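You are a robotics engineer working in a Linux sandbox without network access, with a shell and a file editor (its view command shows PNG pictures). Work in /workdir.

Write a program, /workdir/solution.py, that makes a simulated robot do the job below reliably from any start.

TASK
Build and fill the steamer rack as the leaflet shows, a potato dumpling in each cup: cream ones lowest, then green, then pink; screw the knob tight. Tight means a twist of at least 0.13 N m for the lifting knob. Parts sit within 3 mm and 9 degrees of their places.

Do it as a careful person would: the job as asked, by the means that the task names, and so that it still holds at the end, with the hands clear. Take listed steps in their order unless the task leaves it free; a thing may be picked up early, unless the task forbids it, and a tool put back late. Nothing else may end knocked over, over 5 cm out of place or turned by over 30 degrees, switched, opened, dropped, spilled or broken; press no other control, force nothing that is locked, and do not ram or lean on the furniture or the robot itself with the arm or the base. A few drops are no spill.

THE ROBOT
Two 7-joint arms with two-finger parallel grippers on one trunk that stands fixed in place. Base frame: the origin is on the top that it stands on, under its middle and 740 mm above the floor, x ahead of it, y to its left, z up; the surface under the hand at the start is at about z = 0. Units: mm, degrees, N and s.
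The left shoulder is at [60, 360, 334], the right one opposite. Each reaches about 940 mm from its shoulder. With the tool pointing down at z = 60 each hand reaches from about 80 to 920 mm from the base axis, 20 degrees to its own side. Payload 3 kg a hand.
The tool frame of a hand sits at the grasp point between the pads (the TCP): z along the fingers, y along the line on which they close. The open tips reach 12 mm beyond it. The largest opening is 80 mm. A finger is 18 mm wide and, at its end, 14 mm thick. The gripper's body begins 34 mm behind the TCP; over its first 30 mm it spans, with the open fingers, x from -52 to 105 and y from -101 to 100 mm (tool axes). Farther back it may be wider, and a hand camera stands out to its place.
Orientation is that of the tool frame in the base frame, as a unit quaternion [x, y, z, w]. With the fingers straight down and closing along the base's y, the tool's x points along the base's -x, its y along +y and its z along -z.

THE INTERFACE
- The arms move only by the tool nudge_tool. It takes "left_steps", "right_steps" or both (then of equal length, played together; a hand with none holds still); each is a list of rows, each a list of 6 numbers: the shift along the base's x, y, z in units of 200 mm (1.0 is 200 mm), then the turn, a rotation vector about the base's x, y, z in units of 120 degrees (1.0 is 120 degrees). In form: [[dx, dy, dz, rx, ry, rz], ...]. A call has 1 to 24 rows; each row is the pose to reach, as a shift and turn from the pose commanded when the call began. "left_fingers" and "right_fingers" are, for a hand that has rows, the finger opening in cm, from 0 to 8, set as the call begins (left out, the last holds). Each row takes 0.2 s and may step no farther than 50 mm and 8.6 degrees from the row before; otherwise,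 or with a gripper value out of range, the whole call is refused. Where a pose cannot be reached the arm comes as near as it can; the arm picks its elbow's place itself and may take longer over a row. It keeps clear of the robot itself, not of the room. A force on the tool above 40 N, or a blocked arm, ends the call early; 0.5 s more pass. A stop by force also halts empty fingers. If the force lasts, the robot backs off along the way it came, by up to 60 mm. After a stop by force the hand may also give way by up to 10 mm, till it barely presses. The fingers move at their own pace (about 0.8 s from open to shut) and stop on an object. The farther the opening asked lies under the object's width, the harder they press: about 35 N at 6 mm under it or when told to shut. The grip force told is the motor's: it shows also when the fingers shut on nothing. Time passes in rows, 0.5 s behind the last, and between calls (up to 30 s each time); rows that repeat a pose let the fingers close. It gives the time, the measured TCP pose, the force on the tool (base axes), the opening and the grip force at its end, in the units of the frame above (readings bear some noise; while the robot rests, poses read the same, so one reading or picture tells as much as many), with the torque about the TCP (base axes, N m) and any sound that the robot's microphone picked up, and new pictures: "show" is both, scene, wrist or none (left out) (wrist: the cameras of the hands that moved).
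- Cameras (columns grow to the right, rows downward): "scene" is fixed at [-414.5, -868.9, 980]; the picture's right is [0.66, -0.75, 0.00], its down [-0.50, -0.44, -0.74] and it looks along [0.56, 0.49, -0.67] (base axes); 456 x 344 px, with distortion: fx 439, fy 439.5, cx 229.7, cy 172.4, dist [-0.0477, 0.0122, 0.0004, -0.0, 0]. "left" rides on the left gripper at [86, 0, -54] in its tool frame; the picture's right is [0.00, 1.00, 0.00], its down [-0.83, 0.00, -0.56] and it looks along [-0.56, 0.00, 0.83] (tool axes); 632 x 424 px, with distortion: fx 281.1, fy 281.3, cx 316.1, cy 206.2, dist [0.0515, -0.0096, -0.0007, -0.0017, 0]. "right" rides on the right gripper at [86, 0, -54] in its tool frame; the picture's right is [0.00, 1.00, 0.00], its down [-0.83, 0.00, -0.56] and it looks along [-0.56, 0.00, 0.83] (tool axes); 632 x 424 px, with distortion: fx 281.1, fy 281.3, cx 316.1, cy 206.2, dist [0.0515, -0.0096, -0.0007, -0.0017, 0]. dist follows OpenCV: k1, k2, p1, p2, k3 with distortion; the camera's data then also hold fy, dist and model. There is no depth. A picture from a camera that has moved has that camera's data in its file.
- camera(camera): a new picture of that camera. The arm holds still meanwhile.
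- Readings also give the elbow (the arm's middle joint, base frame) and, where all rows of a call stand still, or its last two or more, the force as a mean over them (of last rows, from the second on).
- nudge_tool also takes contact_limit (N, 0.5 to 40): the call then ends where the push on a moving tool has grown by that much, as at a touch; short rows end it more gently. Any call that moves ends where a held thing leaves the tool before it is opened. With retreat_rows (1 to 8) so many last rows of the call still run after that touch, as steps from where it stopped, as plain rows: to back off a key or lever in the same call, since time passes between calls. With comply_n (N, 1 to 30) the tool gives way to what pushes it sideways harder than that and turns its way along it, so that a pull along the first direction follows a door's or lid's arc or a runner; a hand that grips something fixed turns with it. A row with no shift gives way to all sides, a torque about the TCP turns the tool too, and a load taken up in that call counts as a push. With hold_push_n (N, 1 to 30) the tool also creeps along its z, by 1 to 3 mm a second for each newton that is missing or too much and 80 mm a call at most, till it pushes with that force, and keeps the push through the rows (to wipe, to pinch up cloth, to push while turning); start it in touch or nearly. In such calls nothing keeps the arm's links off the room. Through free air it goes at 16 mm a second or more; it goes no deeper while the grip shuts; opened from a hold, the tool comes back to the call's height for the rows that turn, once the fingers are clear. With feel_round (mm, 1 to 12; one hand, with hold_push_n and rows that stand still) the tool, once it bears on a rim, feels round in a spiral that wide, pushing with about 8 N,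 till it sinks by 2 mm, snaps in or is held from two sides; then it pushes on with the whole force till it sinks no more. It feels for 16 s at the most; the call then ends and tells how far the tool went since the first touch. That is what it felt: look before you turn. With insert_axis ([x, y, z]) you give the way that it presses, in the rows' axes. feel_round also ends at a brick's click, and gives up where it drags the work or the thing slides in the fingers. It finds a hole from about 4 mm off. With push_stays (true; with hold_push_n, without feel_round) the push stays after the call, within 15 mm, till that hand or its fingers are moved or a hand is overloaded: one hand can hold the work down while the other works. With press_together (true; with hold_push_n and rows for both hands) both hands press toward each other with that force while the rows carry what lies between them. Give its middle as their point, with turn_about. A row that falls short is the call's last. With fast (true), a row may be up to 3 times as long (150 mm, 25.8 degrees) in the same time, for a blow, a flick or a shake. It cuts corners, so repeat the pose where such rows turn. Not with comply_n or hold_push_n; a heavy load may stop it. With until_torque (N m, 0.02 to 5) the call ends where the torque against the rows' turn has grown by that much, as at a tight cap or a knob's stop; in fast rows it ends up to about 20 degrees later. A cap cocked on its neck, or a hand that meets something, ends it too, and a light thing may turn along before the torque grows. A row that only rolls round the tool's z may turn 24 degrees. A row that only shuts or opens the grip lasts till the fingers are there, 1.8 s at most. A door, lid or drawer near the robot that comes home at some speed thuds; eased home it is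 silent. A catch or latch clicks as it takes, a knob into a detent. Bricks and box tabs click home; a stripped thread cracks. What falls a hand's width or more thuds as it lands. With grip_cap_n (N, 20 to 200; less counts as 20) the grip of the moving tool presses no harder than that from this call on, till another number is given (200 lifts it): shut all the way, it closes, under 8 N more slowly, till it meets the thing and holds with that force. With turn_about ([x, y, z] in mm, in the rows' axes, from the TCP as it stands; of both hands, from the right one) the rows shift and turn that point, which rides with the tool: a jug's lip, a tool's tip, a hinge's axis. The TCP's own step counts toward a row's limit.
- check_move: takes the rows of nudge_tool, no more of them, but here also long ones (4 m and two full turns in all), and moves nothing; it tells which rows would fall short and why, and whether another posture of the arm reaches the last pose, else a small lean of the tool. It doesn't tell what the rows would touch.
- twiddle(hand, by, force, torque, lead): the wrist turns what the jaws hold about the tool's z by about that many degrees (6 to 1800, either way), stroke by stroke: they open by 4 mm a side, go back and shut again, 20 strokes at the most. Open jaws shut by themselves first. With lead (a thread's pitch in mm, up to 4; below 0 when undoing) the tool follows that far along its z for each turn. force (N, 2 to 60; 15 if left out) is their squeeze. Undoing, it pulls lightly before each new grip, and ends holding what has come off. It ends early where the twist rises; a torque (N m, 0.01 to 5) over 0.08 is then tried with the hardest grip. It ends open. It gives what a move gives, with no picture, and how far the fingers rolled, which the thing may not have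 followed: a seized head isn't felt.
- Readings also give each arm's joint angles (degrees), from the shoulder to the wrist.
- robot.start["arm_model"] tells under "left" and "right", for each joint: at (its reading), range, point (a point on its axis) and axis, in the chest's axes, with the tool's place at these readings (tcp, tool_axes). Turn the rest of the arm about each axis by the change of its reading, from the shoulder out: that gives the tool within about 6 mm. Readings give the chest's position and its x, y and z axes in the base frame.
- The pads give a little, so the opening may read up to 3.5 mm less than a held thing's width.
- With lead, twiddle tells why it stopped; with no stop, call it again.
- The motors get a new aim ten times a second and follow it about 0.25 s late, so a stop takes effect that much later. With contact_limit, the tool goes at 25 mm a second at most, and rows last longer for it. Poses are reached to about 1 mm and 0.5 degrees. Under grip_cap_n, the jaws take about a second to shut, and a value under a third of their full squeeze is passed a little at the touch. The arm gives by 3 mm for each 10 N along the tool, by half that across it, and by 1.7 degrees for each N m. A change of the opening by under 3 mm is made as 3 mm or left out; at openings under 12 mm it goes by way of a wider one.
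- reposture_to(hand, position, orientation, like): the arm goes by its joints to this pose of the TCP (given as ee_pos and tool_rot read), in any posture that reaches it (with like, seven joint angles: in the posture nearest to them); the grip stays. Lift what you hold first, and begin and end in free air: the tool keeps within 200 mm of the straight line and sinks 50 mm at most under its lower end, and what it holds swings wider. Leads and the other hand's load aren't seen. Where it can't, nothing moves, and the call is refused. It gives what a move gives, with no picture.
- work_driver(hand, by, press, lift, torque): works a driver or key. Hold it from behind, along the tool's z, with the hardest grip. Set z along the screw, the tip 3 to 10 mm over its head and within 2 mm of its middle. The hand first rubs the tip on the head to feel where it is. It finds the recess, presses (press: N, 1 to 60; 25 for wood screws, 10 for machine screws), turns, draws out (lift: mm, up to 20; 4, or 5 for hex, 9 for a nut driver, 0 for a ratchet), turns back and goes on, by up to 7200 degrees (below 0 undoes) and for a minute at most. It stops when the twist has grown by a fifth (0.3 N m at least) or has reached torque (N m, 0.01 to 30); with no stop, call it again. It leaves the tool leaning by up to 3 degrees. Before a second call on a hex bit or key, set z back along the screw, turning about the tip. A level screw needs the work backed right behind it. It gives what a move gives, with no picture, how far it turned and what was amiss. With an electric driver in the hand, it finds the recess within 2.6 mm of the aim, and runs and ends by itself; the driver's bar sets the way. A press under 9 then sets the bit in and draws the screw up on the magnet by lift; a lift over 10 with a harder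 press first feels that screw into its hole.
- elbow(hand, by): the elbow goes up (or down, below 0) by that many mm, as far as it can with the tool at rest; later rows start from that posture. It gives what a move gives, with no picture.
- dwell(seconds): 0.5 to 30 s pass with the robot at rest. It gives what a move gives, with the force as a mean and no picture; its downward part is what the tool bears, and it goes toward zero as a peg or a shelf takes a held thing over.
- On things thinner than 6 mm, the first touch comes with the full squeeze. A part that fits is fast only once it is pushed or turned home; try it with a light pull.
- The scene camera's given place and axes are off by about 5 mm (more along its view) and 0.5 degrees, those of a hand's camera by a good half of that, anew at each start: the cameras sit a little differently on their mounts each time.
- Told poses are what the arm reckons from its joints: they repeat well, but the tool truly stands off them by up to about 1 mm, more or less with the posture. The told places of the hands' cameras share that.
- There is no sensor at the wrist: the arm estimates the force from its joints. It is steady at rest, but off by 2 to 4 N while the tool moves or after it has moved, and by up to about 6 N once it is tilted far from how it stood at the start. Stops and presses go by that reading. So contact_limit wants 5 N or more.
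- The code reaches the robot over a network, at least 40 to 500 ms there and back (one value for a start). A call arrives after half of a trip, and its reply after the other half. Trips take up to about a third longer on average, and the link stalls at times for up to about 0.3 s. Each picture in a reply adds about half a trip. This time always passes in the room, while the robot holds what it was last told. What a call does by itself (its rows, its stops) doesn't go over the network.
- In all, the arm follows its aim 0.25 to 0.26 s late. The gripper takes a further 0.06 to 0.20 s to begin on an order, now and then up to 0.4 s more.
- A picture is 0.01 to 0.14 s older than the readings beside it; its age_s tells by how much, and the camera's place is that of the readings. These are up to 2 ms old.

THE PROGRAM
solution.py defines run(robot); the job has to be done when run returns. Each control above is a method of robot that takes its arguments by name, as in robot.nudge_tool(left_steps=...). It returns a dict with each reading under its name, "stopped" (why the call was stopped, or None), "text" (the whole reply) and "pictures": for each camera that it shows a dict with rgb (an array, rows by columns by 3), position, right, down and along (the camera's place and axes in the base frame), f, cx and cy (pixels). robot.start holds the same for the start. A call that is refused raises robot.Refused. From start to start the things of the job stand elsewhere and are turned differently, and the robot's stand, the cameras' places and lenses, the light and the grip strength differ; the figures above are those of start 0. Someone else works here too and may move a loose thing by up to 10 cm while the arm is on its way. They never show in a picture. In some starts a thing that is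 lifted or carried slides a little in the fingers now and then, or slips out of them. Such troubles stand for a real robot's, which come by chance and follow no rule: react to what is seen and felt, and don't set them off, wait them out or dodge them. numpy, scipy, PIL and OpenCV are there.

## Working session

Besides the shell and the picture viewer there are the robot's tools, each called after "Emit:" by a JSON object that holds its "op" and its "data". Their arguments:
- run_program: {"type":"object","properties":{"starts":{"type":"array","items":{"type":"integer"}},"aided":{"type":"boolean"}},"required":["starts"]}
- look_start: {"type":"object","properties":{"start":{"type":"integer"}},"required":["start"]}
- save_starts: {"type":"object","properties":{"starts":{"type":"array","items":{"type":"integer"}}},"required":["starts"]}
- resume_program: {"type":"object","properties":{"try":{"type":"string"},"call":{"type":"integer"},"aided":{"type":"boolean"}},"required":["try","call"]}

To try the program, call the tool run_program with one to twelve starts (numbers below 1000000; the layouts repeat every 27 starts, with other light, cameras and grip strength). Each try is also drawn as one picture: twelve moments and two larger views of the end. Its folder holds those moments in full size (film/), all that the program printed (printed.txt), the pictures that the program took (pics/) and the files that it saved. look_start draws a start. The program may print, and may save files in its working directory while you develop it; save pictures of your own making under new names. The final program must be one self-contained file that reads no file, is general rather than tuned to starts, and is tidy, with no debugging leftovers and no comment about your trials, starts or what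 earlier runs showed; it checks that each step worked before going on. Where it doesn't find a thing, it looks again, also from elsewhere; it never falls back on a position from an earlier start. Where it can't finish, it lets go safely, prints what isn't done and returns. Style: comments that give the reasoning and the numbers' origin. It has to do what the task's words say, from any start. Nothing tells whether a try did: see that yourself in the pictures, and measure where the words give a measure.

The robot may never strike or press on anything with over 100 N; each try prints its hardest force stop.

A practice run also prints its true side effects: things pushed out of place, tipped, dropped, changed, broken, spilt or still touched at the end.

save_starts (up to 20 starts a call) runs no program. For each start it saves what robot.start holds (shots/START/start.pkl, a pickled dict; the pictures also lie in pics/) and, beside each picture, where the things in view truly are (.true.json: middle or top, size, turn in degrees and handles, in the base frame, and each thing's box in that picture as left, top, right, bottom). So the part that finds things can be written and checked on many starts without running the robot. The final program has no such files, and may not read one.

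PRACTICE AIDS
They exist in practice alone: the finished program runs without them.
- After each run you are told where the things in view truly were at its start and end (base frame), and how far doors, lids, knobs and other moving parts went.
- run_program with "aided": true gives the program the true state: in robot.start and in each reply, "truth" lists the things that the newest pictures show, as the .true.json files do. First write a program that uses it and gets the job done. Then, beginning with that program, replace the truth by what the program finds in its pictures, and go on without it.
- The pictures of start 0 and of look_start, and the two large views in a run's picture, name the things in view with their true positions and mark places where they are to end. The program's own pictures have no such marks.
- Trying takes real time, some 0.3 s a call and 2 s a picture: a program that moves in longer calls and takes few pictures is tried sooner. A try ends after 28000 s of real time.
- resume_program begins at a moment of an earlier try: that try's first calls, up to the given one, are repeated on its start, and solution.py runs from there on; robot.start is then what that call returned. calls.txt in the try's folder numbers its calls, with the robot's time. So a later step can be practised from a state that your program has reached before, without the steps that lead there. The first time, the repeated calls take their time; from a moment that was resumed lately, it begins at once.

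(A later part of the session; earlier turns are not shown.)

```bash
cd /workdir; head -500 src/70_job.py
```

```text
# ---------------------------------------------------------------- the job

# For each part: the opening to come down with, the widths that tell a good grip, and grips as
# pitch, height of the TCP and how far it stays short of the part's axis. The heights put the
# pads' lower corners just above the plate, or as low as the hand's body allows.
GRIPS = {"tray": (34, (22, 27), [(-45, 22.0, 3.0)]),
         "tube": (40, (19, 31), [(-45, 22.0, 4.0), (-38, 23.0, 5.0), (-55, 24.0, 5.5)]),
         "lid": (40, (22, 27), [(-35, 19.5, 0.0), (-25, 19.0, -2.0)]),
         "knob": (52, (25, 38), [(0, 21.0, 0.0)])}
# Grips that are no good at the post, but serve to bring a part out of a tight corner.
SPARE_GRIPS = {"tray": [(-35, 21.5, 2.0), (0, 26.5, 0.0)], "lid": [(0, 16.5, 0.0), (15, 18.5, 0.0)]}
# Within these pitches the fingers are the hand's lowest part; so it can tip a thing by 87 degrees.
LOW_PITCHES = np.array([-52, -40, -25, -10, 5, 20, 35])
DUMPLING_PITCHES = (-50, -45, -40, -35, -25, -15, 14, 22)
# A dumpling is 38 to 40 mm wide and pushes back with 0.8 N for each mm; 7 N dent it. Fingers
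# that close on it overshoot, so they are set in free air and slid down over its round sides.
# The widest opening that presses with twice its weight is the one to carry it with.
DUMPLING_PINCHES, DUMPLING_OPEN, DUMPLING_SQUEEZE = (2.8, 3.8, 4.8), 46, 0.75
# A dumpling has to sit within 3 mm; its place is measured to about half of one.
WELL_PLACED = 2.2
# From this height of the TCP, all that hangs from the hand passes over the post.
OVER_POST = 225.0
# The twist asked for, call by call: well over the 0.13 N m, as the arm only estimates it.
# The filled rack stands that by its weight; should it turn along, less is asked.
TWISTS, LAST_TWIST = (0.3, 0.3, 0.3, 0.25, 0.2), 0.35
# Sweeps over the table, as x, yaw and pitch; the later ones look behind what hid a thing,
# and to the far side, where it may have rolled.
SWEEPS = ((390, 0, -38), (440, 15, -25), (300, -25, -45), (650, 10, -15))


def opening_for(kind):
    return DUMPLING_OPEN if kind in COLOURS else GRIPS[kind][0]


def dumpling_in_hand(pitch):
    """A dumpling's middle in the tool's frame: near the pads' lowest corner, since the
    fingers have to stay above the cup's rim."""
    return np.array([np.clip(pitch / 6, -4.5, 4.5), 0, 7.5])


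def finger_depth(pitch):
    """How far the fingers reach below the TCP."""
    return 12 * np.cos(np.radians(pitch)) + 9 * abs(np.sin(np.radians(pitch)))


def righting(kind, axis):
    """For a thing with this axis in the tool's frame: the least tilt with which it can be
    set down, and the pitch for that. Only the knob and the big parts have a right way up."""
    pitches = np.arange(LOW_PITCHES[0], LOW_PITCHES[-1] + 1)
    rises = np.cos(np.radians(pitches)) * -axis[2] - np.sin(np.radians(pitches)) * axis[0]
    rises = abs(rises) if kind in ("tube", *COLOURS) else rises
    return np.degrees(np.arccos(min(rises.max(), 1))), pitches[rises.argmax()]


class Job:
    def __init__(self, robot):
        self.robot = robot
        self.hand, self.left = Hand(robot, "right"), Hand(robot, "left")
        self.table = self.leaflet = None
        # The loose things, the board under the dumplings, and places where a close look found nothing.
        self.things, self.board, self.mirages = [], [], []
        self.rack = Rack()
        # The held part, the pose in which it was taken, and whether it is round the post.
        self.hold, self.taken_at, self.threaded = None, None, False
        # The opening with which the fingers came down, and for which there is room.
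        self.wide = self.hand.opening
        self.goal, self.shunned = None, []
        self.ready, self.troubles, self.retakes, self.rack_in_doubt = False, 0, 0, False

    def room(self, without=(), growth=0.0, rims=True):
        """The obstacles as they are, or as they will be once the rack has grown by so much.
        The cups' rims are left out for poses that are laid out just above them."""
        rack = self.rack
        columns = [c for thing in self.things if thing not in without for c in thing.columns()]
        if rack.post is not None:
            columns += rack.columns(rims)
            if growth:
                columns.append([*rack.post[:2], TRAY_R, rack.seat + growth])
            if self.rack_in_doubt:
                # Someone may have moved it by 100 mm.
                columns.append([*rack.post[:2], TRAY_R + 100, POST_TOP])
        return Room(columns + self.board, self.leaflet, self.shunned)

    def travel(self, goal, onward=0.0):
        self.goal = lifted(goal, -onward)
        self.hand.travel(goal, self.room(), self.hold.points() if self.hold else NO_LOAD, onward)

    def is_stray(self, thing):
        """Whether a small thing has fallen over, or rests on more than the table, the board
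        or a cup that is meant for it."""
        supports = [0, BOARD_TOP] + [self.rack.floor + DOT_Z] * (thing.kind == self.rack.colour)
        return thing.kind in PROFILES and not (thing.upright and np.isclose(thing.at[2], supports).any())

    def loose(self, kind):
        found = [thing for thing in self.things if thing.kind == kind and not self.is_stray(thing)]
        if not found:
            raise Trouble(f"no loose {name_of(kind)} is in sight")
        return found

    def doubt(self, at):
        return sum(apart(at, mirage) < 25 for mirage in self.mirages)

    def unseen(self, kind):
        return self.rack.lacks(kind) - sum(thing.kind == kind for thing in self.things)

    def open_to(self, opening):
        self.wide = opening
        if abs(self.hand.opening - opening) > 3:
            self.hand.fingers(opening)

    def let_go(self):
        self.open_to(self.wide)
        self.hold, self.threaded = None, False

    # ------------------------------------------------------------ looking

    def survey(self):
        """Looks over the table from above the post's and the leaflet's reach, and again
        from elsewhere while something is missing."""
        hand, views = self.hand, []
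        if hand.pose[2] < 250 and self.rack.post is None:
            hand.go(lifted(hand.pose, 250 - hand.pose[2]))
        for x, yaw, pitch in np.roll(SWEEPS, -(max(self.troubles - 1, 0) % 3), axis=0):
            for y in [-430, -130, 170] if hand.pose[1] < -130 else [170, -130, -430]:
                look = hand.aimed_at([x, y, 0], 425, yaw, pitch)
                if best_of(look[None], self.room(), HAND_BODY, 0)[1] > 2:
                    self.travel(look)
                    views.append(hand.look())
            if self.table is None:
                self.table = table_tint(views[1])
            if self.take_stock(views):
                return views
        self.add_lumps(views, -np.inf)
        return views

    def take_stock(self, views):
        """Notes the loose things; tells whether all that are still needed were seen."""
        table, rack = self.table, self.rack
        self.leaflet = find_leaflet(views, table) or self.leaflet
        discs = {"tray": (TRAY_R, PLATE), "lid": (LID_R, PLATE), "foot": (FOOT_R, FOOT_RIM)}
        seen = []
        for view in views:
            found = find_discs(view, table, discs)
            found += [("tube", at) for at in find_tubes(view, *below_camera(view, TUBE_H))]
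            found = [Thing(kind, at_height(at, 0)) for kind, at in found]
            found += [Thing(*dumpling) for dumpling in find_dumplings(view, table)]
            seen += [(view.eye, thing) for thing in found if self.doubt(thing.at) < 2]
        # Of several sightings of one thing, the steepest is the truest; a hub may pass for a tube.
        seen.sort(key=lambda sighting: (sighting[1].kind == "tube", apart(sighting[0], sighting[1].at)))
        if not self.ready:
            rack.post = next((thing.at for _, thing in seen if thing.kind == "foot"), rack.post)
        if rack.post is None:
            raise Trouble("the foot is not in sight")
        # What seems to lie behind the leaflet or the rack is printed or sits on them.
        paper, steel = Room([], self.leaflet), Room(rack.columns()[2:], None)
        known, self.things = self.things, [thing for thing in self.things if thing.on_tray]
        for eye, thing in seen:
            sight = np.linspace(thing.at + 15 * UP, eye, 40)
            # One too many that lies close to another thing is that thing's reflection.
            spacing = 20 if self.unseen(thing.kind) > 0 else 45
            if (thing.kind != "foot" and paper.gap(thing.at[None], 1)[0] > 0
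                    and steel.gap(sight, 1).min() > -3 and apart(thing.at, rack.post) > FOOT_R
                    and all(apart(thing.at, other.at) > spacing for other in self.things)):
                self.things.append(thing)
                # Once the work has begun, a small thing in a new place may have fallen there.
                if self.ready and thing.kind in PROFILES and not any(
                        old.kind == thing.kind and old.upright and apart(old.at, thing.at) < 12
                        for old in known):
                    thing.axis = None
        if not self.ready:
            self.board += [[*thing.at[:2], 52, BOARD_TOP] for thing in self.things
                           if thing.at[2] > 0 and all(apart(thing.at, c) > 20 for c in self.board)]
        self.add_lumps(views, 0.8)
        complete = all(self.unseen(kind) <= 0 for kind in SHAPES)
        # Where too few of a kind are seen, the hidden ones are taken to be where they were.
        for thing in known:
            if self.unseen(thing.kind) > 0 and all(apart(thing.at, t.at) > 20 for t in self.things):
                self.things.append(thing)
        return complete

    def add_lumps(self, views, least):
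        """The knob, and small things that have fallen over, show from afar only as patches.
        The clearest ones are taken for what is missing, till a close look tells better."""
        for kind in [kind for kind in PROFILES if self.unseen(kind) > 0]:
            known = Room([c for thing in [self.rack, *self.things] for c in thing.columns()], self.leaflet)
            lumps = [(score - 0.3 * self.doubt(at), at)
                     for score, at in find_lumps(views, self.table, known, kind)]
            lumps = sorted(lumps, key=lambda lump: -lump[0])[:self.unseen(kind)]
            say('   lumps', kind, least, *[x for lump in lumps for x in lump])
            self.things += [Thing(kind, at, axis=None) for score, at in lumps if score > least]

    def inspect(self, thing):
        """Finds out how a small thing lies, from three close views; tells whether it is there."""
        hand, guess, views = self.hand, thing.at + 16 * UP, []
        looks = np.vstack([poses_for(guess, hand.in_sight(distance), YAWS[::3], pitch)
                           for distance, pitch in product((140, 200, 280), (-34, -15, 0))])
        margins = self.room().clearance(looks, hand_points(hand.opening))
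        looks = looks[np.minimum(margins, posture(looks)[0]) > 5]
        # The best views are near, pass nothing on their way, and differ by 45 degrees.
        sights, others = looks[:, :3] + axes_of(looks) @ hand.mount[:3] - guess, self.room([thing])
        ranges = np.linalg.norm(sights, axis=1)
        merits = np.array([others.gap(np.linspace(guess + sight / 6, guess + sight, 24), 15).min()
                           for sight in sights]) - ranges / 20
        for _ in range(3 if len(looks) else 0):
            best = merits.argmax()
            self.travel(looks[best])
            views.append(hand.look())
            alike = sights @ sights[best] / ranges / ranges[best]
            merits -= np.maximum(45 - np.degrees(np.arccos(np.minimum(alike, 1))), 0)
        middle, axis, clearness = fit_outline(views, thing.kind, guess) if views else (guess, UP, 0)
        say('   inspected', thing.kind, middle, middle - guess, tilt_of(axis), clearness, *[v.name for v in views])
        # Steel mirrors the table, so as little as a third of a tube may look grey.
        shares = [colour_share(view, self.table, middle, thing.kind) for view in views]
        if clearness < 2.2 or np.median(shares) < (0.2 if thing.kind == "tube" else 0.6):
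            self.things.remove(thing)
            self.mirages.append(thing.at)
            return False
        # The fit is good to 10 degrees and 1.5 mm; what has fallen over rests at 30 degrees or more.
        axis = -axis if axis[2] < 0 and thing.kind != "knob" else axis
        thing.axis = UP if tilt_of(axis) < 20 else axis
        thing.at = thing.at + middle - thing.middle
        for support in (0, BOARD_TOP, self.rack.floor + DOT_Z):
            if abs(thing.at[2] - support) < 3:
                thing.at = at_height(thing.at, support)
        return True

    def calibrate(self):
        """The camera sits some millimetres off its told place; the post allows half of one."""
        hand, views, fits = self.hand, [], []
        tray = max(self.loose("tray"), key=lambda thing: thing.at[0])
        for yaw, pitch in ((-10, -34), (60, -10), (125, -34)):
            self.travel(hand.aimed_at(tray.at, 190, yaw, pitch))
            views.append(hand.look())
            fits.append(fit_tray(views[-1], tray.at, np.eye(3), 36))
            if fits[-1] is None:
                raise Trouble("the tray's perforations were not found")
        mount, slack = calibrate(views, fits, hand.mount)
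        if slack > 0.6:
            raise Trouble("the views of the tray do not agree")
        hand.mount = mount

    def best_look(self, poses):
        look, margin = best_of(poses, self.room(), hand_points(self.hand.opening), 0, 20)
        if margin < 1:
            raise Trouble("there is no place to look from")
        return look

    def eye_at(self, point, pitch, distance=0.0):
        """The best pose with the camera at this point, or aimed at it from a distance."""
        return self.best_look(poses_for(point, self.hand.in_sight(distance), YAWS, pitch))

    def find_post(self):
        """Measures the post's top from three sides; from straight above it hardly shows."""
        hand, rack = self.hand, self.rack
        for _ in range(2):
            middle = self.eye_at(at_height(rack.post, max(272, rack.seat + 116)), -25)
            views = []
            for way in (-100, 0, 100):
                self.travel(middle + np.r_[27 * heading(middle[3] + way), 0, 0, 0])
                views.append(hand.look())
            post = fit_post(views, rack.post, rack.seat)
            if post and apart(post[0], rack.post) < 4:
                say('   post', post[0] - rack.post, wrap(post[1] - rack.yaw, 90))
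                return rack.move_to(*post)
            say('   POST?', post)
            rack.post = self.find_rack(self.look_down_on_rack())
        # Little of it shows above the last tube. The rim will do till the stud is seen in a hole.
        if not rack.parts:
            raise Trouble("the post was not found")

    def find_rack(self, view):
        """The middle of the rack's uppermost rim, in a view from above it."""
        found = [at for _, at in find_discs(view, self.table, self.rack.rims, 0.45)
                 if apart(at, self.rack.post) < 130]
        if not found:
            raise Trouble("the rack is not where it was")
        return at_height(found[0], 0)

    def look_down_on_rack(self):
        """A view from straight above the rack, which is followed if it has been moved."""
        rack = self.rack
        for _ in range(3):
            self.travel(self.eye_at(at_height(rack.post, 400), -32))
            view = self.hand.look()
            middle = self.find_rack(view)
            if apart(middle, rack.post) < 6:
                return view
            rack.post = middle
        raise Trouble("the rack does not keep still")

    # ------------------------------------------------------------ the foot

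    def stand_rack(self, shut_in=()):
        """Takes the rack by the top of its post to a free spot where it stands well, and
        away from the things that it shuts in."""
        hand, rack = self.hand, self.rack
        others = Room([c for thing in self.things for c in thing.columns()] + self.board, self.leaflet)
        spots = [at_height(SHOULDER, 0) + out * heading(way)
                 for out in range(345, 410, 10) for way in range(5, 50, 3)]

        def blocked(spot):
            return others.gap(np.linspace(rack.post, spot, 12)[1:], 150).min() < FOOT_R + 4

        def merit(spot):
            free = min(others.gap(spot[None], 150)[0] - TRAY_R, 45)
            return (free + 3 * min(free - 8, 0) - 30 * blocked(spot) - apart(spot, rack.post) / 5
                    - abs(apart(spot, SHOULDER) - 370) / 4
                    + sum(min(apart(spot, thing.at), 190) for thing in shut_in))

        spot = max(spots, key=merit)
        turn = wrap(bearing(spot - SHOULDER) - rack.yaw, 90)
        height = max(POST_SHOULDER - 6, rack.seat + 13)
        # Near the shoulder only a leaning hand leaves the elbow enough room.
        for pitch in (0, -25, -45):
            grip, margin = best_of(poses_for(at_height(rack.post, height), TCP,
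                                             rack.yaw + np.arange(-270, 271, 90), pitch),
                                   self.room(), HAND_BODY, 60, 8)
            if margin > 4:
                break
        say('   stand', rack.post, spot, turn, merit(spot), grip, margin)
        self.open_to(40)
        self.travel(lifted(grip, OVER_POST - height), OVER_POST - height)
        if apart(self.find_rack(hand.look()), rack.post) > 6:
            raise Trouble("the rack has been moved")
        hand.go(grip, stride=10, contact_limit=10)
        hand.fingers(0)
        if not 8 < hand.opening < 12:
            raise Trouble("the fingers missed the post")
        # The arm gives by 3 to 5 mm under the rack's weight.
        over = 40 * blocked(spot)
        there = pose(at_height(spot, height + 10), grip[3] + turn, pitch)
        hand.go(lifted(hand.pose, 10), stride=3)
        hand.go(lifted(hand.pose, over), lifted(there, over), there, stride=8)
        rack.move_to(spot, rack.yaw + turn)
        hand.shift(np.outer([2, 4, 6, 8, 10, 10], -UP))
        self.let_go()
        self.find_post()

    # ------------------------------------------------------------ taking

    def plan_part(self, thing, grips, room=None):
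        """The best of these grips on a part, and its margin."""
        plans = []
        for rank, (pitch, height, short) in enumerate(grips):
            # The pads' corners fit only into the gaps between a tray's cups.
            yaws = thing.yaw + np.arange(-270, 361, 90) if thing.kind == "tray" else YAWS
            held = axes_of(pose(UP, 0, pitch)).T @ [-short, 0, -height]
            grip, margin = best_of(poses_for(thing.at, held, yaws, pitch), room or self.room([thing]),
                                   hand_points(GRIPS[thing.kind][0]), 50)
            plans.append((margin > 2, min(margin, 8) - rank, grip, margin))
        return max(plans, key=lambda plan: plan[:2])[2:]

    def plan_regrip(self, thing, room=None):
        """A grip that brings a thing out of a corner, and its margin. If it has fallen over,
        it is the grip after which the hand can tip it the most nearly upright."""
        kind, room = thing.kind, room or self.room([thing])
        if kind not in PROFILES:
            return self.plan_part(thing, GRIPS[kind][2] + SPARE_GRIPS[kind], room)
        yaws, groups = YAWS[::3] + wrap(bearing(thing.axis) - YAWS[0], 15), {}
        # The bite is how far the fingertips reach below the thing's middle.
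        for pitch, bite in product(LOW_PITCHES, (8, 5.5, 3, -3)):
            grips = poses_for(thing.middle, dumpling_in_hand(pitch), yaws, pitch)
            grips[:, 2] = thing.middle[2] - bite + finger_depth(pitch)
            for grip, axis in zip(grips, thing.axis @ axes_of(grips)):
                # A rigid thing stays put only if the jaws close across its axis or on its ends.
                across, ends = abs(axis[1]) < 0.1, abs(axis[1]) > 0.98
                if bite > 0 if kind in COLOURS else ends or thing.upright or across and bite > 0:
                    groups.setdefault((righting(kind, axis)[0] // 12, -bite), []).append(grip)
        plans = []
        for key in sorted(groups):
            plans.append(best_of(np.array(groups[key]), room, hand_points(opening_for(kind)), 50, 6))
            if plans[-1][1] > 3:
                break
        return max(plans, key=lambda plan: plan[1])

    def measure(self, view, thing):
        """Corrects a loose thing's place from a close look."""
        found = []
        if thing.kind == "tray":
            fit = fit_tray(view, thing.at, np.eye(3))
            found = [(fit.origin, fit.yaw)] if fit else []
        elif thing.kind == "lid":
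            hole = fit_hole(view, thing.at + LID_TOP * UP)
            found = [hole] if hole else []
        elif thing.kind == "tube":
            top = fit_tube(view, thing.at + TUBE_H * UP)
            found = [] if top is None else [(top, 0.0)]
        elif thing.kind == "knob":
            # It has just been inspected; before a dark ground its neck does not show.
            neck = fit_neck(view, thing.at)
            found = [(thing.at if neck is None else neck, 0.0)]
        else:
            seen = find_dumplings(view, self.table, thing.at[2])
            found = [(at, 0.0) for colour, at in seen if colour == thing.kind]
            # A neighbour that has been moved may be in the fingers' way.
            self.things += [Thing(colour, at, axis=None) for colour, at in seen
                            if 30 < apart(at, thing.at) < 75 and apart(at, self.rack.post) > TRAY_R
                            and all(apart(at, other.at) > 14 for other in self.things)]
        found = sorted(found, key=lambda place: apart(place[0], thing.at))
        if not found or apart(found[0][0], thing.at) > 30:
            self.things.remove(thing)
            raise Trouble(f"the {name_of(thing.kind)} is not where it was")
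        say('   seen', thing.kind, found[0][0], found[0][0] - thing.at, found[0][1])
        # Only a tray's height is measured; it may have fallen onto something.
        raised = thing.kind == "tray" and found[0][0][2] > 2.5
        thing.at, thing.yaw = at_height(found[0][0], found[0][0][2] if raised else thing.at[2]), found[0][1]

    def hover(self, thing, plan):
        """Stands over the grip that `plan` chooses until a close look agrees with what was
        known of the thing; returns that grip."""
        name = name_of(thing.kind)
        self.open_to(opening_for(thing.kind))
        for _ in range(4):
            grip, margin = plan()
            if margin < 1:
                raise Trouble(f"there is no room to take the {name}")
            self.travel(lifted(grip, 32), 32)
            at, yaw, known = thing.at, thing.yaw, len(self.things)
            self.measure(self.hand.look(), thing)
            turn = wrap(thing.yaw - yaw, 90) if thing.kind == "tray" else 0.0
            if apart(thing.at, at) < 5 and abs(turn) < 4 and len(self.things) == known:
                return pose(thing.at + spin(turn) @ (grip[:3] - at), grip[3] + turn, grip[4])
        raise Trouble(f"the {name} does not keep still")

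    def take(self, thing, grip):
        """Takes a thing from above this grip and lifts it a little."""
        hand = self.hand
        self.things.remove(thing)
        try:
            (self.wedge if thing.kind in COLOURS else self.pinch)(thing, grip)
        except Trouble:
            self.mirages += [thing.at] * (thing.kind in PROFILES)
            raise
        say('   grip', grip, hand.pose[:3] - grip[:3], hand.opening, hand.grip)
        askew = hand.pose[2] - grip[2] if hand.pose[2] > grip[2] + 3 else 0
        underside = thing.middle + askew * UP - thing.axis * SHAPES[thing.kind][-1][1] / 2
        self.hold = Hold(thing, hand.pose[:3], axes_of(hand.pose), underside, thing.axes)
        self.taken_at = hand.pose
        hand.go(lifted(hand.pose, 35), stride=10)
        if askew:
            raise Trouble(f"the {name_of(thing.kind)} did not lie flat")

    def line_up(self, grip, height=16):
        """Comes down till the fingertips are just above the thing, and evenly on its two sides."""
        self.hand.go(lifted(grip, height), stride=5, contact_limit=10)
        self.hand.centre(TCP, grip[:3] + height * UP, 0.6)

    def pinch(self, thing, grip):
        hand, (narrowest, widest) = self.hand, GRIPS[thing.kind][1]
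        self.line_up(grip)
        # On a tray or lid that lies askew the fingers meet the plate early, yet beside the hub.
        early = hand.feel_down(hand.pose[2] - grip[2], 8) and hand.pose[2] > grip[2] + 3
        if early and thing.kind in PROFILES:
            raise Trouble(f"the fingers met something beside the {thing.kind}")
        hand.fingers(0)
        if not narrowest < hand.opening < widest:
            raise Trouble(f"the fingers missed the {thing.kind}")

    def wedge(self, dumpling, grip):
        """Slides the fingers over a dumpling, slowly, since a jolt sets off the gripper's squeeze."""
        hand, height = self.hand, 16 if dumpling.upright else 22
        width = np.ptp(skin(dumpling.kind) @ dumpling.axes.T @ axes_of(grip)[:, 1])
        for pinch in DUMPLING_PINCHES:
            hand.fingers(round(width - pinch))
            self.line_up(grip, height)
            # The rubbing reads as a push of 10 N, and now and then of enough to end the call.
            for _ in range(3):
                if not hand.feel_down(hand.pose[2] - grip[2], 20, 0.7) or hand.pose[2] < grip[2] + 1:
                    break
            else:
                raise Trouble("the fingers met something beside the dumpling")
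            if hand.steady_grip() > DUMPLING_SQUEEZE:
                return
            say('   loose', width - pinch, hand.opening, hand.grip)
            hand.fingers(DUMPLING_OPEN)
            hand.go(lifted(grip, height + 2), stride=6)
        raise Trouble("the fingers do not press on the dumpling")

    def take_part(self, kind):
        """Takes the part of this kind that the growing rack would be most in the way of."""
        grips = GRIPS[kind][2]

        def rank(thing):
            now, later = (self.plan_part(thing, grips, self.room([thing], growth))[1]
                          for growth in (0, 2 * STOREY))
            return min(now, 3), -later - apart(thing.at, self.rack.post) / 50

        thing = max(self.loose(kind), key=rank)
        self.take(thing, self.hover(thing, lambda: self.plan_part(thing, grips)))
        self.check_hold(self.hand.look())

    def still_holds(self):
        """A dumpling is too soft to be felt; its colour has to show between the pads."""
        kind = self.hold.thing.kind
        if kind not in COLOURS:
            return self.hand.opening > 15
        return colour_share(self.hand.look(), self.table, self.hand.point(self.hold.middle), kind) > 0.6

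    def check_hold(self, view):
        """Measures how the held thing sits in the fingers."""
```

```bash
cd /workdir; tail -n +501 src/70_job.py
```

```text
        thing = self.hold.thing
        at, axes = expected = self.hold.seen_from(view)
        if thing.kind == "tray":
            fit = fit_tray(view, at, axes)
            at, axes = (fit.origin, fit.axes) if fit else (None, None)
        elif thing.kind in COLOURS:
            rise = DUMPLING_H / 2 * axes[:, 2]
            middle = fit_dumpling(view, view.tints(self.table), at + rise, thing.kind)
            at = middle - rise if middle is not None and apart(middle - rise, at) < 6 else None
        elif thing.kind == "knob":
            # Before a dark ground its neck does not show; the opening tells that it is held.
            neck = fit_neck(view, at)
            at = neck if neck is not None else at if self.still_holds() else None
        elif thing.kind == "lid":
            top = LID_TOP * axes[:, 2]
            hole, yaw, clearness = fit_square([view], at + top, [(HOLE_HALF, (at + top)[2])], 2.4)
            say('   square', clearness)
            at = hole - top if clearness > 1.4 else None
            axes = spin(wrap(yaw - bearing(axes[:, 0]), 90)) @ axes
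        else:
            top = TUBE_H * axes[:, 2]
            end, clearness = fit_rings(view, at + top, (TUBE_BORE, TUBE_R), 5)
            say('   rings', clearness)
            at = end - top if clearness > 1.5 else None
        if at is None:
            raise Trouble(f"the {name_of(thing.kind)} is not in the fingers as it was")
        say('   in hand', at - expected[0], np.degrees(Rotation.from_matrix(axes @ expected[1].T).as_rotvec()))
        self.hold = Hold(thing, view.tcp, view.tool_axes, at, axes)

    # ------------------------------------------------------------ making room

    def gets_shut_in(self, thing):
        """Whether the next storey would shut in this tube, or the full rack this lid or knob."""
        if thing.shifted or thing.kind not in ("tube", "lid", "knob"):
            return False
        if thing.kind == "tube":
            return self.plan_regrip(thing, self.room([thing], STOREY))[1] <= 2
        full = self.room(self.things, LID_RIM - self.rack.seat)
        return self.plan_part(thing, GRIPS[thing.kind][2], full)[1] <= 4

    def awkward_thing(self):
        """The thing, if any, that has to be shifted before the next step."""
        kind = self.rack.next
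        at_hand = [thing for thing in self.things if thing.kind == kind and not self.is_stray(thing)]
        for thing in self.things:
            # The lid covers the post, and so is the last chance to move the rack out of the way.
            pressing = kind == "lid" or thing.on_tray or thing.kind == kind and not at_hand
            if ((self.is_stray(thing) or kind in ("tray", "lid") and self.gets_shut_in(thing))
                    and (pressing or self.plan_regrip(thing)[1] > 2)):
                return thing
        if kind in GRIPS and all(self.plan_part(thing, GRIPS[kind][2])[1] <= 2 for thing in at_hand):
            return self.easiest(self.loose(kind))
        return None

    def easiest(self, things):
        return max(things, key=lambda thing: self.plan_regrip(thing)[1])

    def free(self, thing):
        """Sets a thing aside; where it is shut in, first a neighbour or else the rack."""
        for other in sorted(self.things, key=lambda other: apart(other.at, thing.at)):
            if apart(other.at, thing.at) < SHAPES[other.kind][0][0] + 60 and self.plan_regrip(other)[1] > 1:
                return self.move_aside(other)
        if "lid" in self.rack.parts or apart(thing.at, self.rack.post) > 180:
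            raise Trouble(f"there is no room to take the {name_of(thing.kind)}")
        return self.stand_rack([thing])

    def move_aside(self, thing):
        if thing.kind not in PROFILES:
            grip = self.hover(thing, lambda: self.plan_regrip(thing))
        else:
            grip, margin = self.plan_regrip(thing) if self.inspect(thing) else (None, 0)
            if margin < 1:
                raise Trouble(f"the {name_of(thing.kind)} does not lie as it did")
            say('   regrip', thing.kind, thing.at, thing.axis, grip, margin)
            self.open_to(opening_for(thing.kind))
            self.travel(lifted(grip, 32), 32)
        self.take(thing, grip)
        self.set_aside()

    def free_place(self):
        """A pose that sets the held thing down as upright as can be, where it can be taken
        again also from beside the full rack; or None."""
        hold, kind, room = self.hold, self.hold.thing.kind, self.room(growth=LID_RIM - self.rack.seat)
        pitch, radius = righting(kind, hold.axes[:, 2])[1], SHAPES[kind][0][0]
        spots = np.array([at_height(SHOULDER, 0) + out * heading(way)
                          for out in range(380, 600, 30) for way in range(-20, 80, 5)])
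        gaps = room.gap(spots + UP, radius + 120) - radius
        for k in np.argsort(abs(np.linalg.norm(spots - SHOULDER, axis=1) - 560) / 5 - gaps)[:24]:
            places = poses_for(spots[k], hold.middle, YAWS, pitch)
            places[:, 2] = max(depth_below(hold.points(), pitch), finger_depth(pitch) + 1.5)
            place, margin = best_of(places, room, hand_points(self.wide), 50)
            there = Thing(kind, spots[k], bearing(axes_of(place) @ hold.axes[:, 0]))
            if gaps[k] > 8 and margin > 2 and (
                    kind in COLOURS or self.plan_part(there, GRIPS[kind][2], room)[1] > 4):
                say('   aside', spots[k], gaps[k], place, margin)
                return place
        return None

    def set_aside(self):
        """Sets the held thing down in a free place, or else where it came from."""
        hand, hold, thing = self.hand, self.hold, self.hold.thing
        place = self.free_place()
        place, support = (self.taken_at, thing.at[2]) if place is None else (place, 0)
        self.travel(lifted(place, 35), 35)
        hand.feel_down(34.5, 8)
        thing.at, thing.shifted = at_height(hand.point(hold.middle), support), True
        if thing.kind in PROFILES:
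            thing.axis = None
        else:
            thing.yaw = bearing((axes_of(hand.pose) @ hold.axes)[:, 0])
        self.things.append(thing)
        self.let_go()
        hand.go(lifted(hand.pose, 30), stride=8)

    # ------------------------------------------------------------ parts on the post

    def lowest_on_post(self, poses):
        """Of these poses with a part on its seat, the best one, raised as far as it takes
        for the camera to stay above the post; the part slides down the rest by itself."""
        room = self.room()
        for rest in range(0, 60, 3):
            best, margin = best_of(lifted(poses, rest), room, HAND_BODY,
                                   POST_TOP + 8 - self.rack.seat - rest)
            if margin > 2:
                return best, rest
        raise Trouble("the hand has no room at the post")

    def thread(self, kind):
        """Sets the held part on the post and lowers it."""
        hand, rack = self.hand, self.rack
        yaws = np.arange(0, 360, 10.0) if kind == "tube" else rack.yaw + np.arange(4) * 90
        lowest, rest = self.lowest_on_post(self.hold.poses(at_height(rack.post, rack.seat), yaws))
        part_yaw = bearing((axes_of(lowest) @ self.hold.axes)[:, 0])
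        say('   lowest', lowest, rest)

        def over(z):
            return self.hold.carry(at_height(rack.post, z), part_yaw, lowest[3])

        def underside():
            return hand.point(self.hold.at)[2]

        self.travel(over(POST_TOP + 8), POST_TOP + 8 - rack.seat - rest)
        self.check_hold(hand.look())
        hand.go(over(POST_TOP + 3), stride=5)
        hand.centre(self.hold.at, at_height(rack.post, POST_TOP + 3), 0.8)
        if hand.feel_down(POST_TOP - POST_SHOULDER):
            raise Trouble(f"the {kind} met the stud")
        for _ in range(4):
            view = hand.look()
            self.check_hold(view)
            studs = find_studs(view, rack.post, 2.5)
            say('   stud', [s - rack.post for s in studs], hand.point(self.hold.at) - rack.post)
            if studs:
                rack.post = at_height(min(studs, key=lambda stud: apart(stud, rack.post)), 0)
            elif not self.troubles:
                raise Trouble("the stud does not show in the hole")
            hand.centre(self.hold.at, at_height(rack.post, POST_SHOULDER + 3), 0.35)
            # Small circles on the way down let the chamfer guide the part in.
            row = np.arange(1, 24)
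            size = 1.4 * np.clip(np.minimum(row, 22 - row) / 2, 0, 1)
            self.threaded = True
            stopped = hand.shift(size[:, None] * heading(60.0 * row)
                                 - np.outer(np.minimum(row / 22, 1) * 9, UP), contact_limit=12)
            self.check_hold(hand.look())
            say('   wiggled', stopped, hand.point(self.hold.at) - rack.post, hand.force)
            if underside() < POST_SHOULDER - 3:
                break
            self.threaded = False
            hand.go(over(POST_SHOULDER + 3), stride=2)
        else:
            raise Trouble(f"the {kind} catches on the post's shoulder")
        # The post keeps the part level, so from here on the hand only goes down.
        hand.shift(np.outer([1, 1, 1], at_height(rack.post - hand.point(self.hold.at), 0)))
        stopped = hand.follow([lifted(hand.pose, rack.seat + rest + 0.5 - underside())],
                              stride=5, contact_limit=10)
        say('   lowered', stopped, hand.point(self.hold.at) - rack.post, hand.force)

    def is_seated(self, kind):
        """Whether a part of this kind lies on the rack's seat."""
        hand, rack = self.hand, self.rack
        seat = at_height(rack.post, rack.seat)
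        if kind == "tray":
            self.travel(self.eye_at(at_height(seat + 20 * heading(rack.yaw), 330), -30))
            fit = fit_tray(hand.look(), seat, spin(rack.yaw))
            if fit:
                say('   seated', fit.origin - seat, wrap(fit.yaw - rack.yaw, 90), fit.tilt)
            if not fit or np.linalg.norm(fit.origin - seat) > 2.5 or fit.tilt > 4:
                return False
            rack.twist, rack.filled = wrap(fit.yaw - rack.yaw, 90), set()
            return True
        if kind == "knob":
            return self.look_at_knob() is not None
        looks = [hand.aimed_at(seat, 290 - rack.seat / 2, way, 0)
                 for way in rack.yaw + np.arange(-180, 271, 90)]
        look = self.best_look(np.array(looks))
        self.travel(look)
        view = hand.look()
        if kind == "tube":
            return tube_shows(view, seat + TUBE_H * UP, look[3])
        rim, clearness = fit_rings(view, seat + PLATE * UP, (LID_R,), 3)
        say('   lid', rim - seat, clearness)
        return clearness > 1.4 and np.linalg.norm(rim - seat - PLATE * UP) < 4

    def add_part(self, kind):
        if kind != "tube":
            self.find_post()
        self.take_part(kind)
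        self.thread(kind)
        self.let_go()
        if not self.is_seated(kind):
            raise Trouble(f"the {kind} is not on its seat")
        self.rack.parts.append(kind)

    # ------------------------------------------------------------ dumplings

    def plan_dumpling(self, colour):
        """The next cup, its dumpling, and the poses to take it and to set it down, which are
        None if there are none.

        A dumpling stays upright if both poses have the same pitch. The cups on the robot's
        side and the dumplings near its shoulder allow few pitches, so all are matched up."""
        rack, dumplings = self.rack, self.loose(colour)
        # One that lies astray on the tray is in the way, and so goes first.
        dumplings = [d for d in dumplings if d.on_tray][:1] or dumplings
        room = self.room(dumplings if len(dumplings) == 1 else (), rims=False)
        grips = {(dumpling, pitch): self.plan_grip(dumpling, pitch)
                 for dumpling in dumplings for pitch in DUMPLING_PITCHES}
        cups, plans = sorted(set(range(4)) - rack.filled), {}
        cups = [cup for cup in cups if apart(rack.cups()[cup], dumplings[0].at) < 10] or cups
        for cup in cups:
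            places = {pitch: best_of(self.at_cup(rack.cups()[cup], dumpling_in_hand(pitch), YAWS, pitch),
                                     room, hand_points(DUMPLING_OPEN), OVER_POST - rack.floor - 20)
                      for pitch in DUMPLING_PITCHES}
            for dumpling in dumplings:
                options = [(min(here, there, 7) + (here + there) / 20 - abs(lean - pitch) / 4
                            - abs(pitch + 25) / 60 - abs(place[3] - grip[3]) / 300, grip, place)
                           for lean, (place, there) in places.items()
                           for (other, pitch), (grip, here) in grips.items()
                           if other is dumpling and min(here, there) > 1 and abs(lean - pitch) < 30]
                plans[cup, dumpling] = max(options, key=lambda o: o[0], default=(-50, None, None))
        count = min(len(cups), len(dumplings))
        matches = [list(zip(order, chosen)) for order in permutations(cups, count)
                   for chosen in combinations(dumplings, count)]
        match = max(matches, key=lambda pairs: sum(-np.exp(-plans[pair][0] / 3) for pair in pairs))
        # The easiest goes first: that makes room round the others.
        cup, dumpling = max(match, key=lambda pair: plans[pair][0])
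        say('   margins', np.array([plans[p][0] for p in match]))
        return cup, dumpling, *plans[cup, dumpling][1:]

    def plan_grip(self, dumpling, pitch):
        poses = poses_for(dumpling.at + DUMPLING_H / 2 * UP, dumpling_in_hand(pitch), YAWS, pitch)
        if dumpling.on_tray:
            poses = self.at_cup(dumpling.at, dumpling_in_hand(pitch), YAWS, pitch)
        room = self.room([dumpling], rims=not dumpling.on_tray)
        return best_of(poses, room, hand_points(DUMPLING_OPEN), 50)

    def find_cup(self, view, cup):
        """The cup's middle as seen from here; a turn of the hand shifts it by a mm or two."""
        rack = self.rack
        for centre in cup_centres(find_dots(view, at_height(rack.post, rack.floor), np.eye(3))):
            if apart(centre, rack.cups()[cup]) < 5:
                say('   dots', centre - rack.cups()[cup])
                return at_height(centre, rack.floor)
        say('   NO DOTS')
        if apart(self.find_rack(view), rack.post) > 5:
            raise Trouble("the rack has been moved")
        return rack.cups()[cup]

    def at_cup(self, middle, held, yaws, pitch):
        """Poses with this point of the tool's frame over a cup's middle and the fingertips
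        just above its rim; a dumpling falls the last 3 mm."""
        poses = poses_for(middle, held, yaws, pitch)
        poses[:, 2] = self.rack.floor + CUP_TOP + finger_depth(pitch) + 1.2
        return poses

    def count_cups(self, view):
        """Notes the cups that are empty again, and the dumplings on the top tray that are
        not known to sit well."""
        rack = self.rack
        floors = dict(enumerate(rack.cups() + DOT_Z * UP))
        taken = {cup for cup, at in floors.items()
                 if colour_share(view, self.table, at + DUMPLING_H / 2 * UP, rack.colour) > 0.6}
        rack.filled &= taken
        astray = [floors[cup] for cup in taken - rack.filled]
        astray += [at for colour, at in find_dumplings(view, self.table, rack.floor + DOT_Z)
                   if colour == rack.colour and apart(at, rack.post) < TRAY_R
                   and all(apart(at, floors[cup]) > 25 for cup in taken)]
        say('   cups', taken, rack.filled, astray)
        self.things = [thing for thing in self.things if not thing.on_tray]
        self.things += [Thing(rack.colour, at, axis=UP if self.doubt(at) else None) for at in astray]

    def set_in_cup(self, cup, place):
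        """Brings the held dumpling to its cup; returns where it came to rest and how far off."""
        hand, rack, colour = self.hand, self.rack, self.hold.thing.kind
        self.travel(lifted(place, OVER_POST - place[2]), OVER_POST - place[2])
        view = hand.look()
        self.check_hold(view)
        middle = self.find_cup(view, cup)
        hand.go(lifted(place, 30), stride=20)
        hand.raise_elbow()
        # With cup and dumpling in one close picture, the camera's errors cancel.
        view = hand.look()
        self.check_hold(view)
        middle = fit_cup(view, middle, rack.yaw + rack.twist)
        place = self.at_cup(middle, self.hold.middle, [place[3]], place[4])[0]
        hand.go(lifted(place, 11), stride=7)
        hand.centre(TCP, place[:3] + 7 * UP, 0.5)
        hand.shift(np.outer([0.3, 0.6, 0.9, 1, 1, 1], (place[2] - hand.pose[2]) * UP))
        self.let_go()
        hand.go(lifted(hand.pose, 40), stride=15)
        view = hand.look()
        at = fit_dumpling(view, view.tints(self.table), middle + (DOT_Z + DUMPLING_H / 2) * UP, colour)
        say('   placed', None if at is None else spin(place[3]).T @ (at - middle))
        if at is None:
            raise Trouble("the dumpling is not in its cup")
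        return at - DUMPLING_H / 2 * UP, apart(at, middle)

    def add_dumpling(self, colour):
        rack = self.rack
        cup, dumpling, grip, place = self.plan_dumpling(colour)
        say('   plan', cup, dumpling.at, grip, place)
        if grip is None:
            return self.free(dumpling) if rack.stands_well(1) else self.stand_rack()
        grip = self.hover(dumpling, lambda: self.plan_grip(dumpling, grip[4]))
        miss = apart(dumpling.at, rack.cups()[cup])
        if miss < WELL_PLACED:
            self.things.remove(dumpling)
        else:
            self.take(dumpling, grip)
            self.check_hold(self.hand.look())
            dumpling.at, miss = self.set_in_cup(cup, place)
        if miss > WELL_PLACED + 0.3 * self.retakes:
            # It stays a loose thing, and so is taken up and set down once more.
            self.retakes += 1
            return self.things.append(dumpling)
        self.retakes = 0
        rack.filled.add(cup)
        if len(rack.filled) == 4:
            self.count_cups(self.look_down_on_rack())
            if len(rack.filled) < 4:
                raise Trouble("a cup is empty again")

    # ------------------------------------------------------------ the knob

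    def look_at_knob(self):
        """The knob's gap, seen from 30 degrees above the level so that its head hides nothing."""
        self.travel(self.eye_at(at_height(self.rack.post, POST_SHOULDER), 26, 170))
        return knob_gap(self.hand.look(), self.rack.post)

    def add_knob(self):
        """Sets the knob on the stud, which enters it by 7 mm before the thread begins."""
        hand, rack = self.hand, self.rack
        self.take_part("knob")
        above = at_height(rack.post, POST_TOP + 8)
        self.travel(best_of(self.hold.poses(above, np.arange(0, 360, 10.0)), self.room(),
                            HAND_BODY, 20)[0], 16)
        hand.centre(self.hold.at, above - 5 * UP, 0.4)
        if not hand.feel_down(14):
            raise Trouble("the knob did not meet the stud")
        say('   knob', hand.point(self.hold.at) - rack.post)
        if hand.point(self.hold.at)[2] > POST_TOP - 5:
            hand.nudge([hand.pose] * 3, hold_push_n=6, feel_round=4)
            say('   felt', hand.point(self.hold.at) - rack.post)
        if hand.point(self.hold.at)[2] > POST_TOP - 5:
            raise Trouble("the knob does not go over the stud")
        self.let_go()
        rack.parts.append("knob")

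    def tighten(self):
        """Screws the knob down, with the hand's axis on the post's so as not to drag the rack."""
        hand, rack = self.hand, self.rack
        gap = self.look_at_knob()
        if gap is None:
            rack.parts.remove("knob")
            raise Trouble("the knob is not on the stud")
        yaw = bearing(rack.post - SHOULDER) + 30
        self.open_to(GRIPS["knob"][0])
        self.travel(pose(at_height(rack.post, POST_TOP + KNOB_H + 20), yaw, 0), 40)
        for twist in TWISTS:
            middle, _ = fit_rings(hand.look(), at_height(rack.post, LID_RIM), (LID_R,), 12)
            say('   lid', middle - rack.post, _)
            if apart(middle, rack.post) > 5:
                raise Trouble("the rack has been moved")
            rack.post = at_height(middle, 0)
            grip = at_height(middle, KNOB_SEAT + max(gap, 0) + 20)
            hand.go(pose(grip, yaw, 0), stride=12, contact_limit=10)
            hand.centre(TCP, grip, 0.4)
            reply = hand.note(self.robot.twiddle(hand=hand.side, by=1000, force=20, torque=twist,
                                                 lead=THREAD_PITCH))
            say('   twiddled', hand.pose - np.r_[rack.post, 0, 0, 0], reply["stopped"], reply["fingers rolled"], reply["strokes"])
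            gap -= reply["fingers rolled"] / 360 * THREAD_PITCH
            stop = reply["stopped"] or ""
            if stop:
                break
        if "twist" in stop and gap < 1.5:
            reply = hand.note(self.robot.twiddle(hand=hand.side, by=20, force=20, torque=LAST_TWIST))
            say('   last', reply["stopped"], reply["fingers rolled"], reply["strokes"])
        gap = self.look_at_knob()
        if "twist" not in stop or gap is None or gap > 1.5:
            raise Trouble("the knob has not come tight on its seat")
        rack.tight = True

    # ------------------------------------------------------------ the whole

    def prepare(self):
        # The left hand starts over the work; it is not needed and waits out of the way.
        self.left.go(pose([380, 480, 500], 0, 0))
        views = self.survey()
        self.calibrate()
        for view in views:
            view.remount(self.hand.mount)
        self.take_stock(views)
        self.find_post()
        self.ready = True

    def step(self):
        rack, kind = self.rack, self.rack.next
        self.hand.unwind(self.room())
        for thing in [t for t in self.things if t.axis is None or t.kind == kind == "knob"]:
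            # What stays missing may lie under something, and come to light later.
            if not self.inspect(thing) and self.unseen(thing.kind) > 0 and self.doubt(thing.at) < 2:
                raise Trouble(f"the {name_of(thing.kind)} is not where it seemed to be")
        # Once begun, the rack is moved only if it stands far off or the work does not get on.
        leeway = 1.5 if rack.parts and self.troubles < 2 else 1
        if kind in ("tray", "tube", *COLOURS) and not rack.stands_well(leeway):
            self.stand_rack()
        elif awkward := self.awkward_thing():
            self.free(awkward)
        elif kind in COLOURS:
            self.add_dumpling(kind)
        elif kind == "knob":
            self.add_knob()
        elif kind == "twist":
            self.tighten()
        else:
            self.add_part(kind)

    def free_hand(self):
        """Sets down what the hand still holds; a part that is round the post would jam
        if pulled, and is left to slide down."""
        if self.hold and not self.threaded and self.still_holds():
            self.set_aside()
        self.let_go()

    def recover(self):
        """Frees the hand and looks at everything anew."""
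        rack = self.rack
        self.shunned += [] if self.goal is None else [self.goal]
        self.rack_in_doubt = True
        self.free_hand()
        view = self.look_down_on_rack()
        self.rack_in_doubt = False
        if "knob" not in rack.parts:
            self.find_post()
        if rack.parts and "lid" not in rack.parts:
            self.count_cups(view)
        # A part that left the fingers over the post may have found its seat all the same.
        if rack.next in STACK and self.is_seated(rack.next):
            rack.parts.append(rack.next)
        self.survey()

    def work(self):
        """Does step after step, 22 if all goes well; gives up after nine troubles in a row."""
        for _ in range(100):
            if self.rack.next is None or self.troubles >= 9:
                return
            try:
                if not self.ready:
                    self.prepare()
                elif self.troubles:
                    self.recover()
                self.goal = None
                mark(self)
                if self.rack.next:
                    self.step()
                self.troubles = 0
            except (Trouble, self.robot.Refused) as trouble:
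                print("Looking again:", trouble)
                mark(self)
                self.troubles += 1

    def withdraw(self):
        hand = self.hand
        try:
            self.free_hand()
            if self.rack.post is not None:
                self.travel(self.eye_at(at_height(self.rack.post, 420), -20))
        except (Trouble, self.robot.Refused):
            # What is still held is lowered till it rests on something.
            for _ in range(10 if self.hold else 0):
                if hand.shift(np.outer(range(1, 21), -2 * UP), contact_limit=6):
                    break
            self.let_go()
            hand.follow([lifted(hand.pose, 100)])


def run(robot):
    job = Job(robot)
    job.work()
    job.withdraw()
    if job.rack.next:
        print("Not done: the leaflet's steps from the", name_of(job.rack.next), "on.")
```

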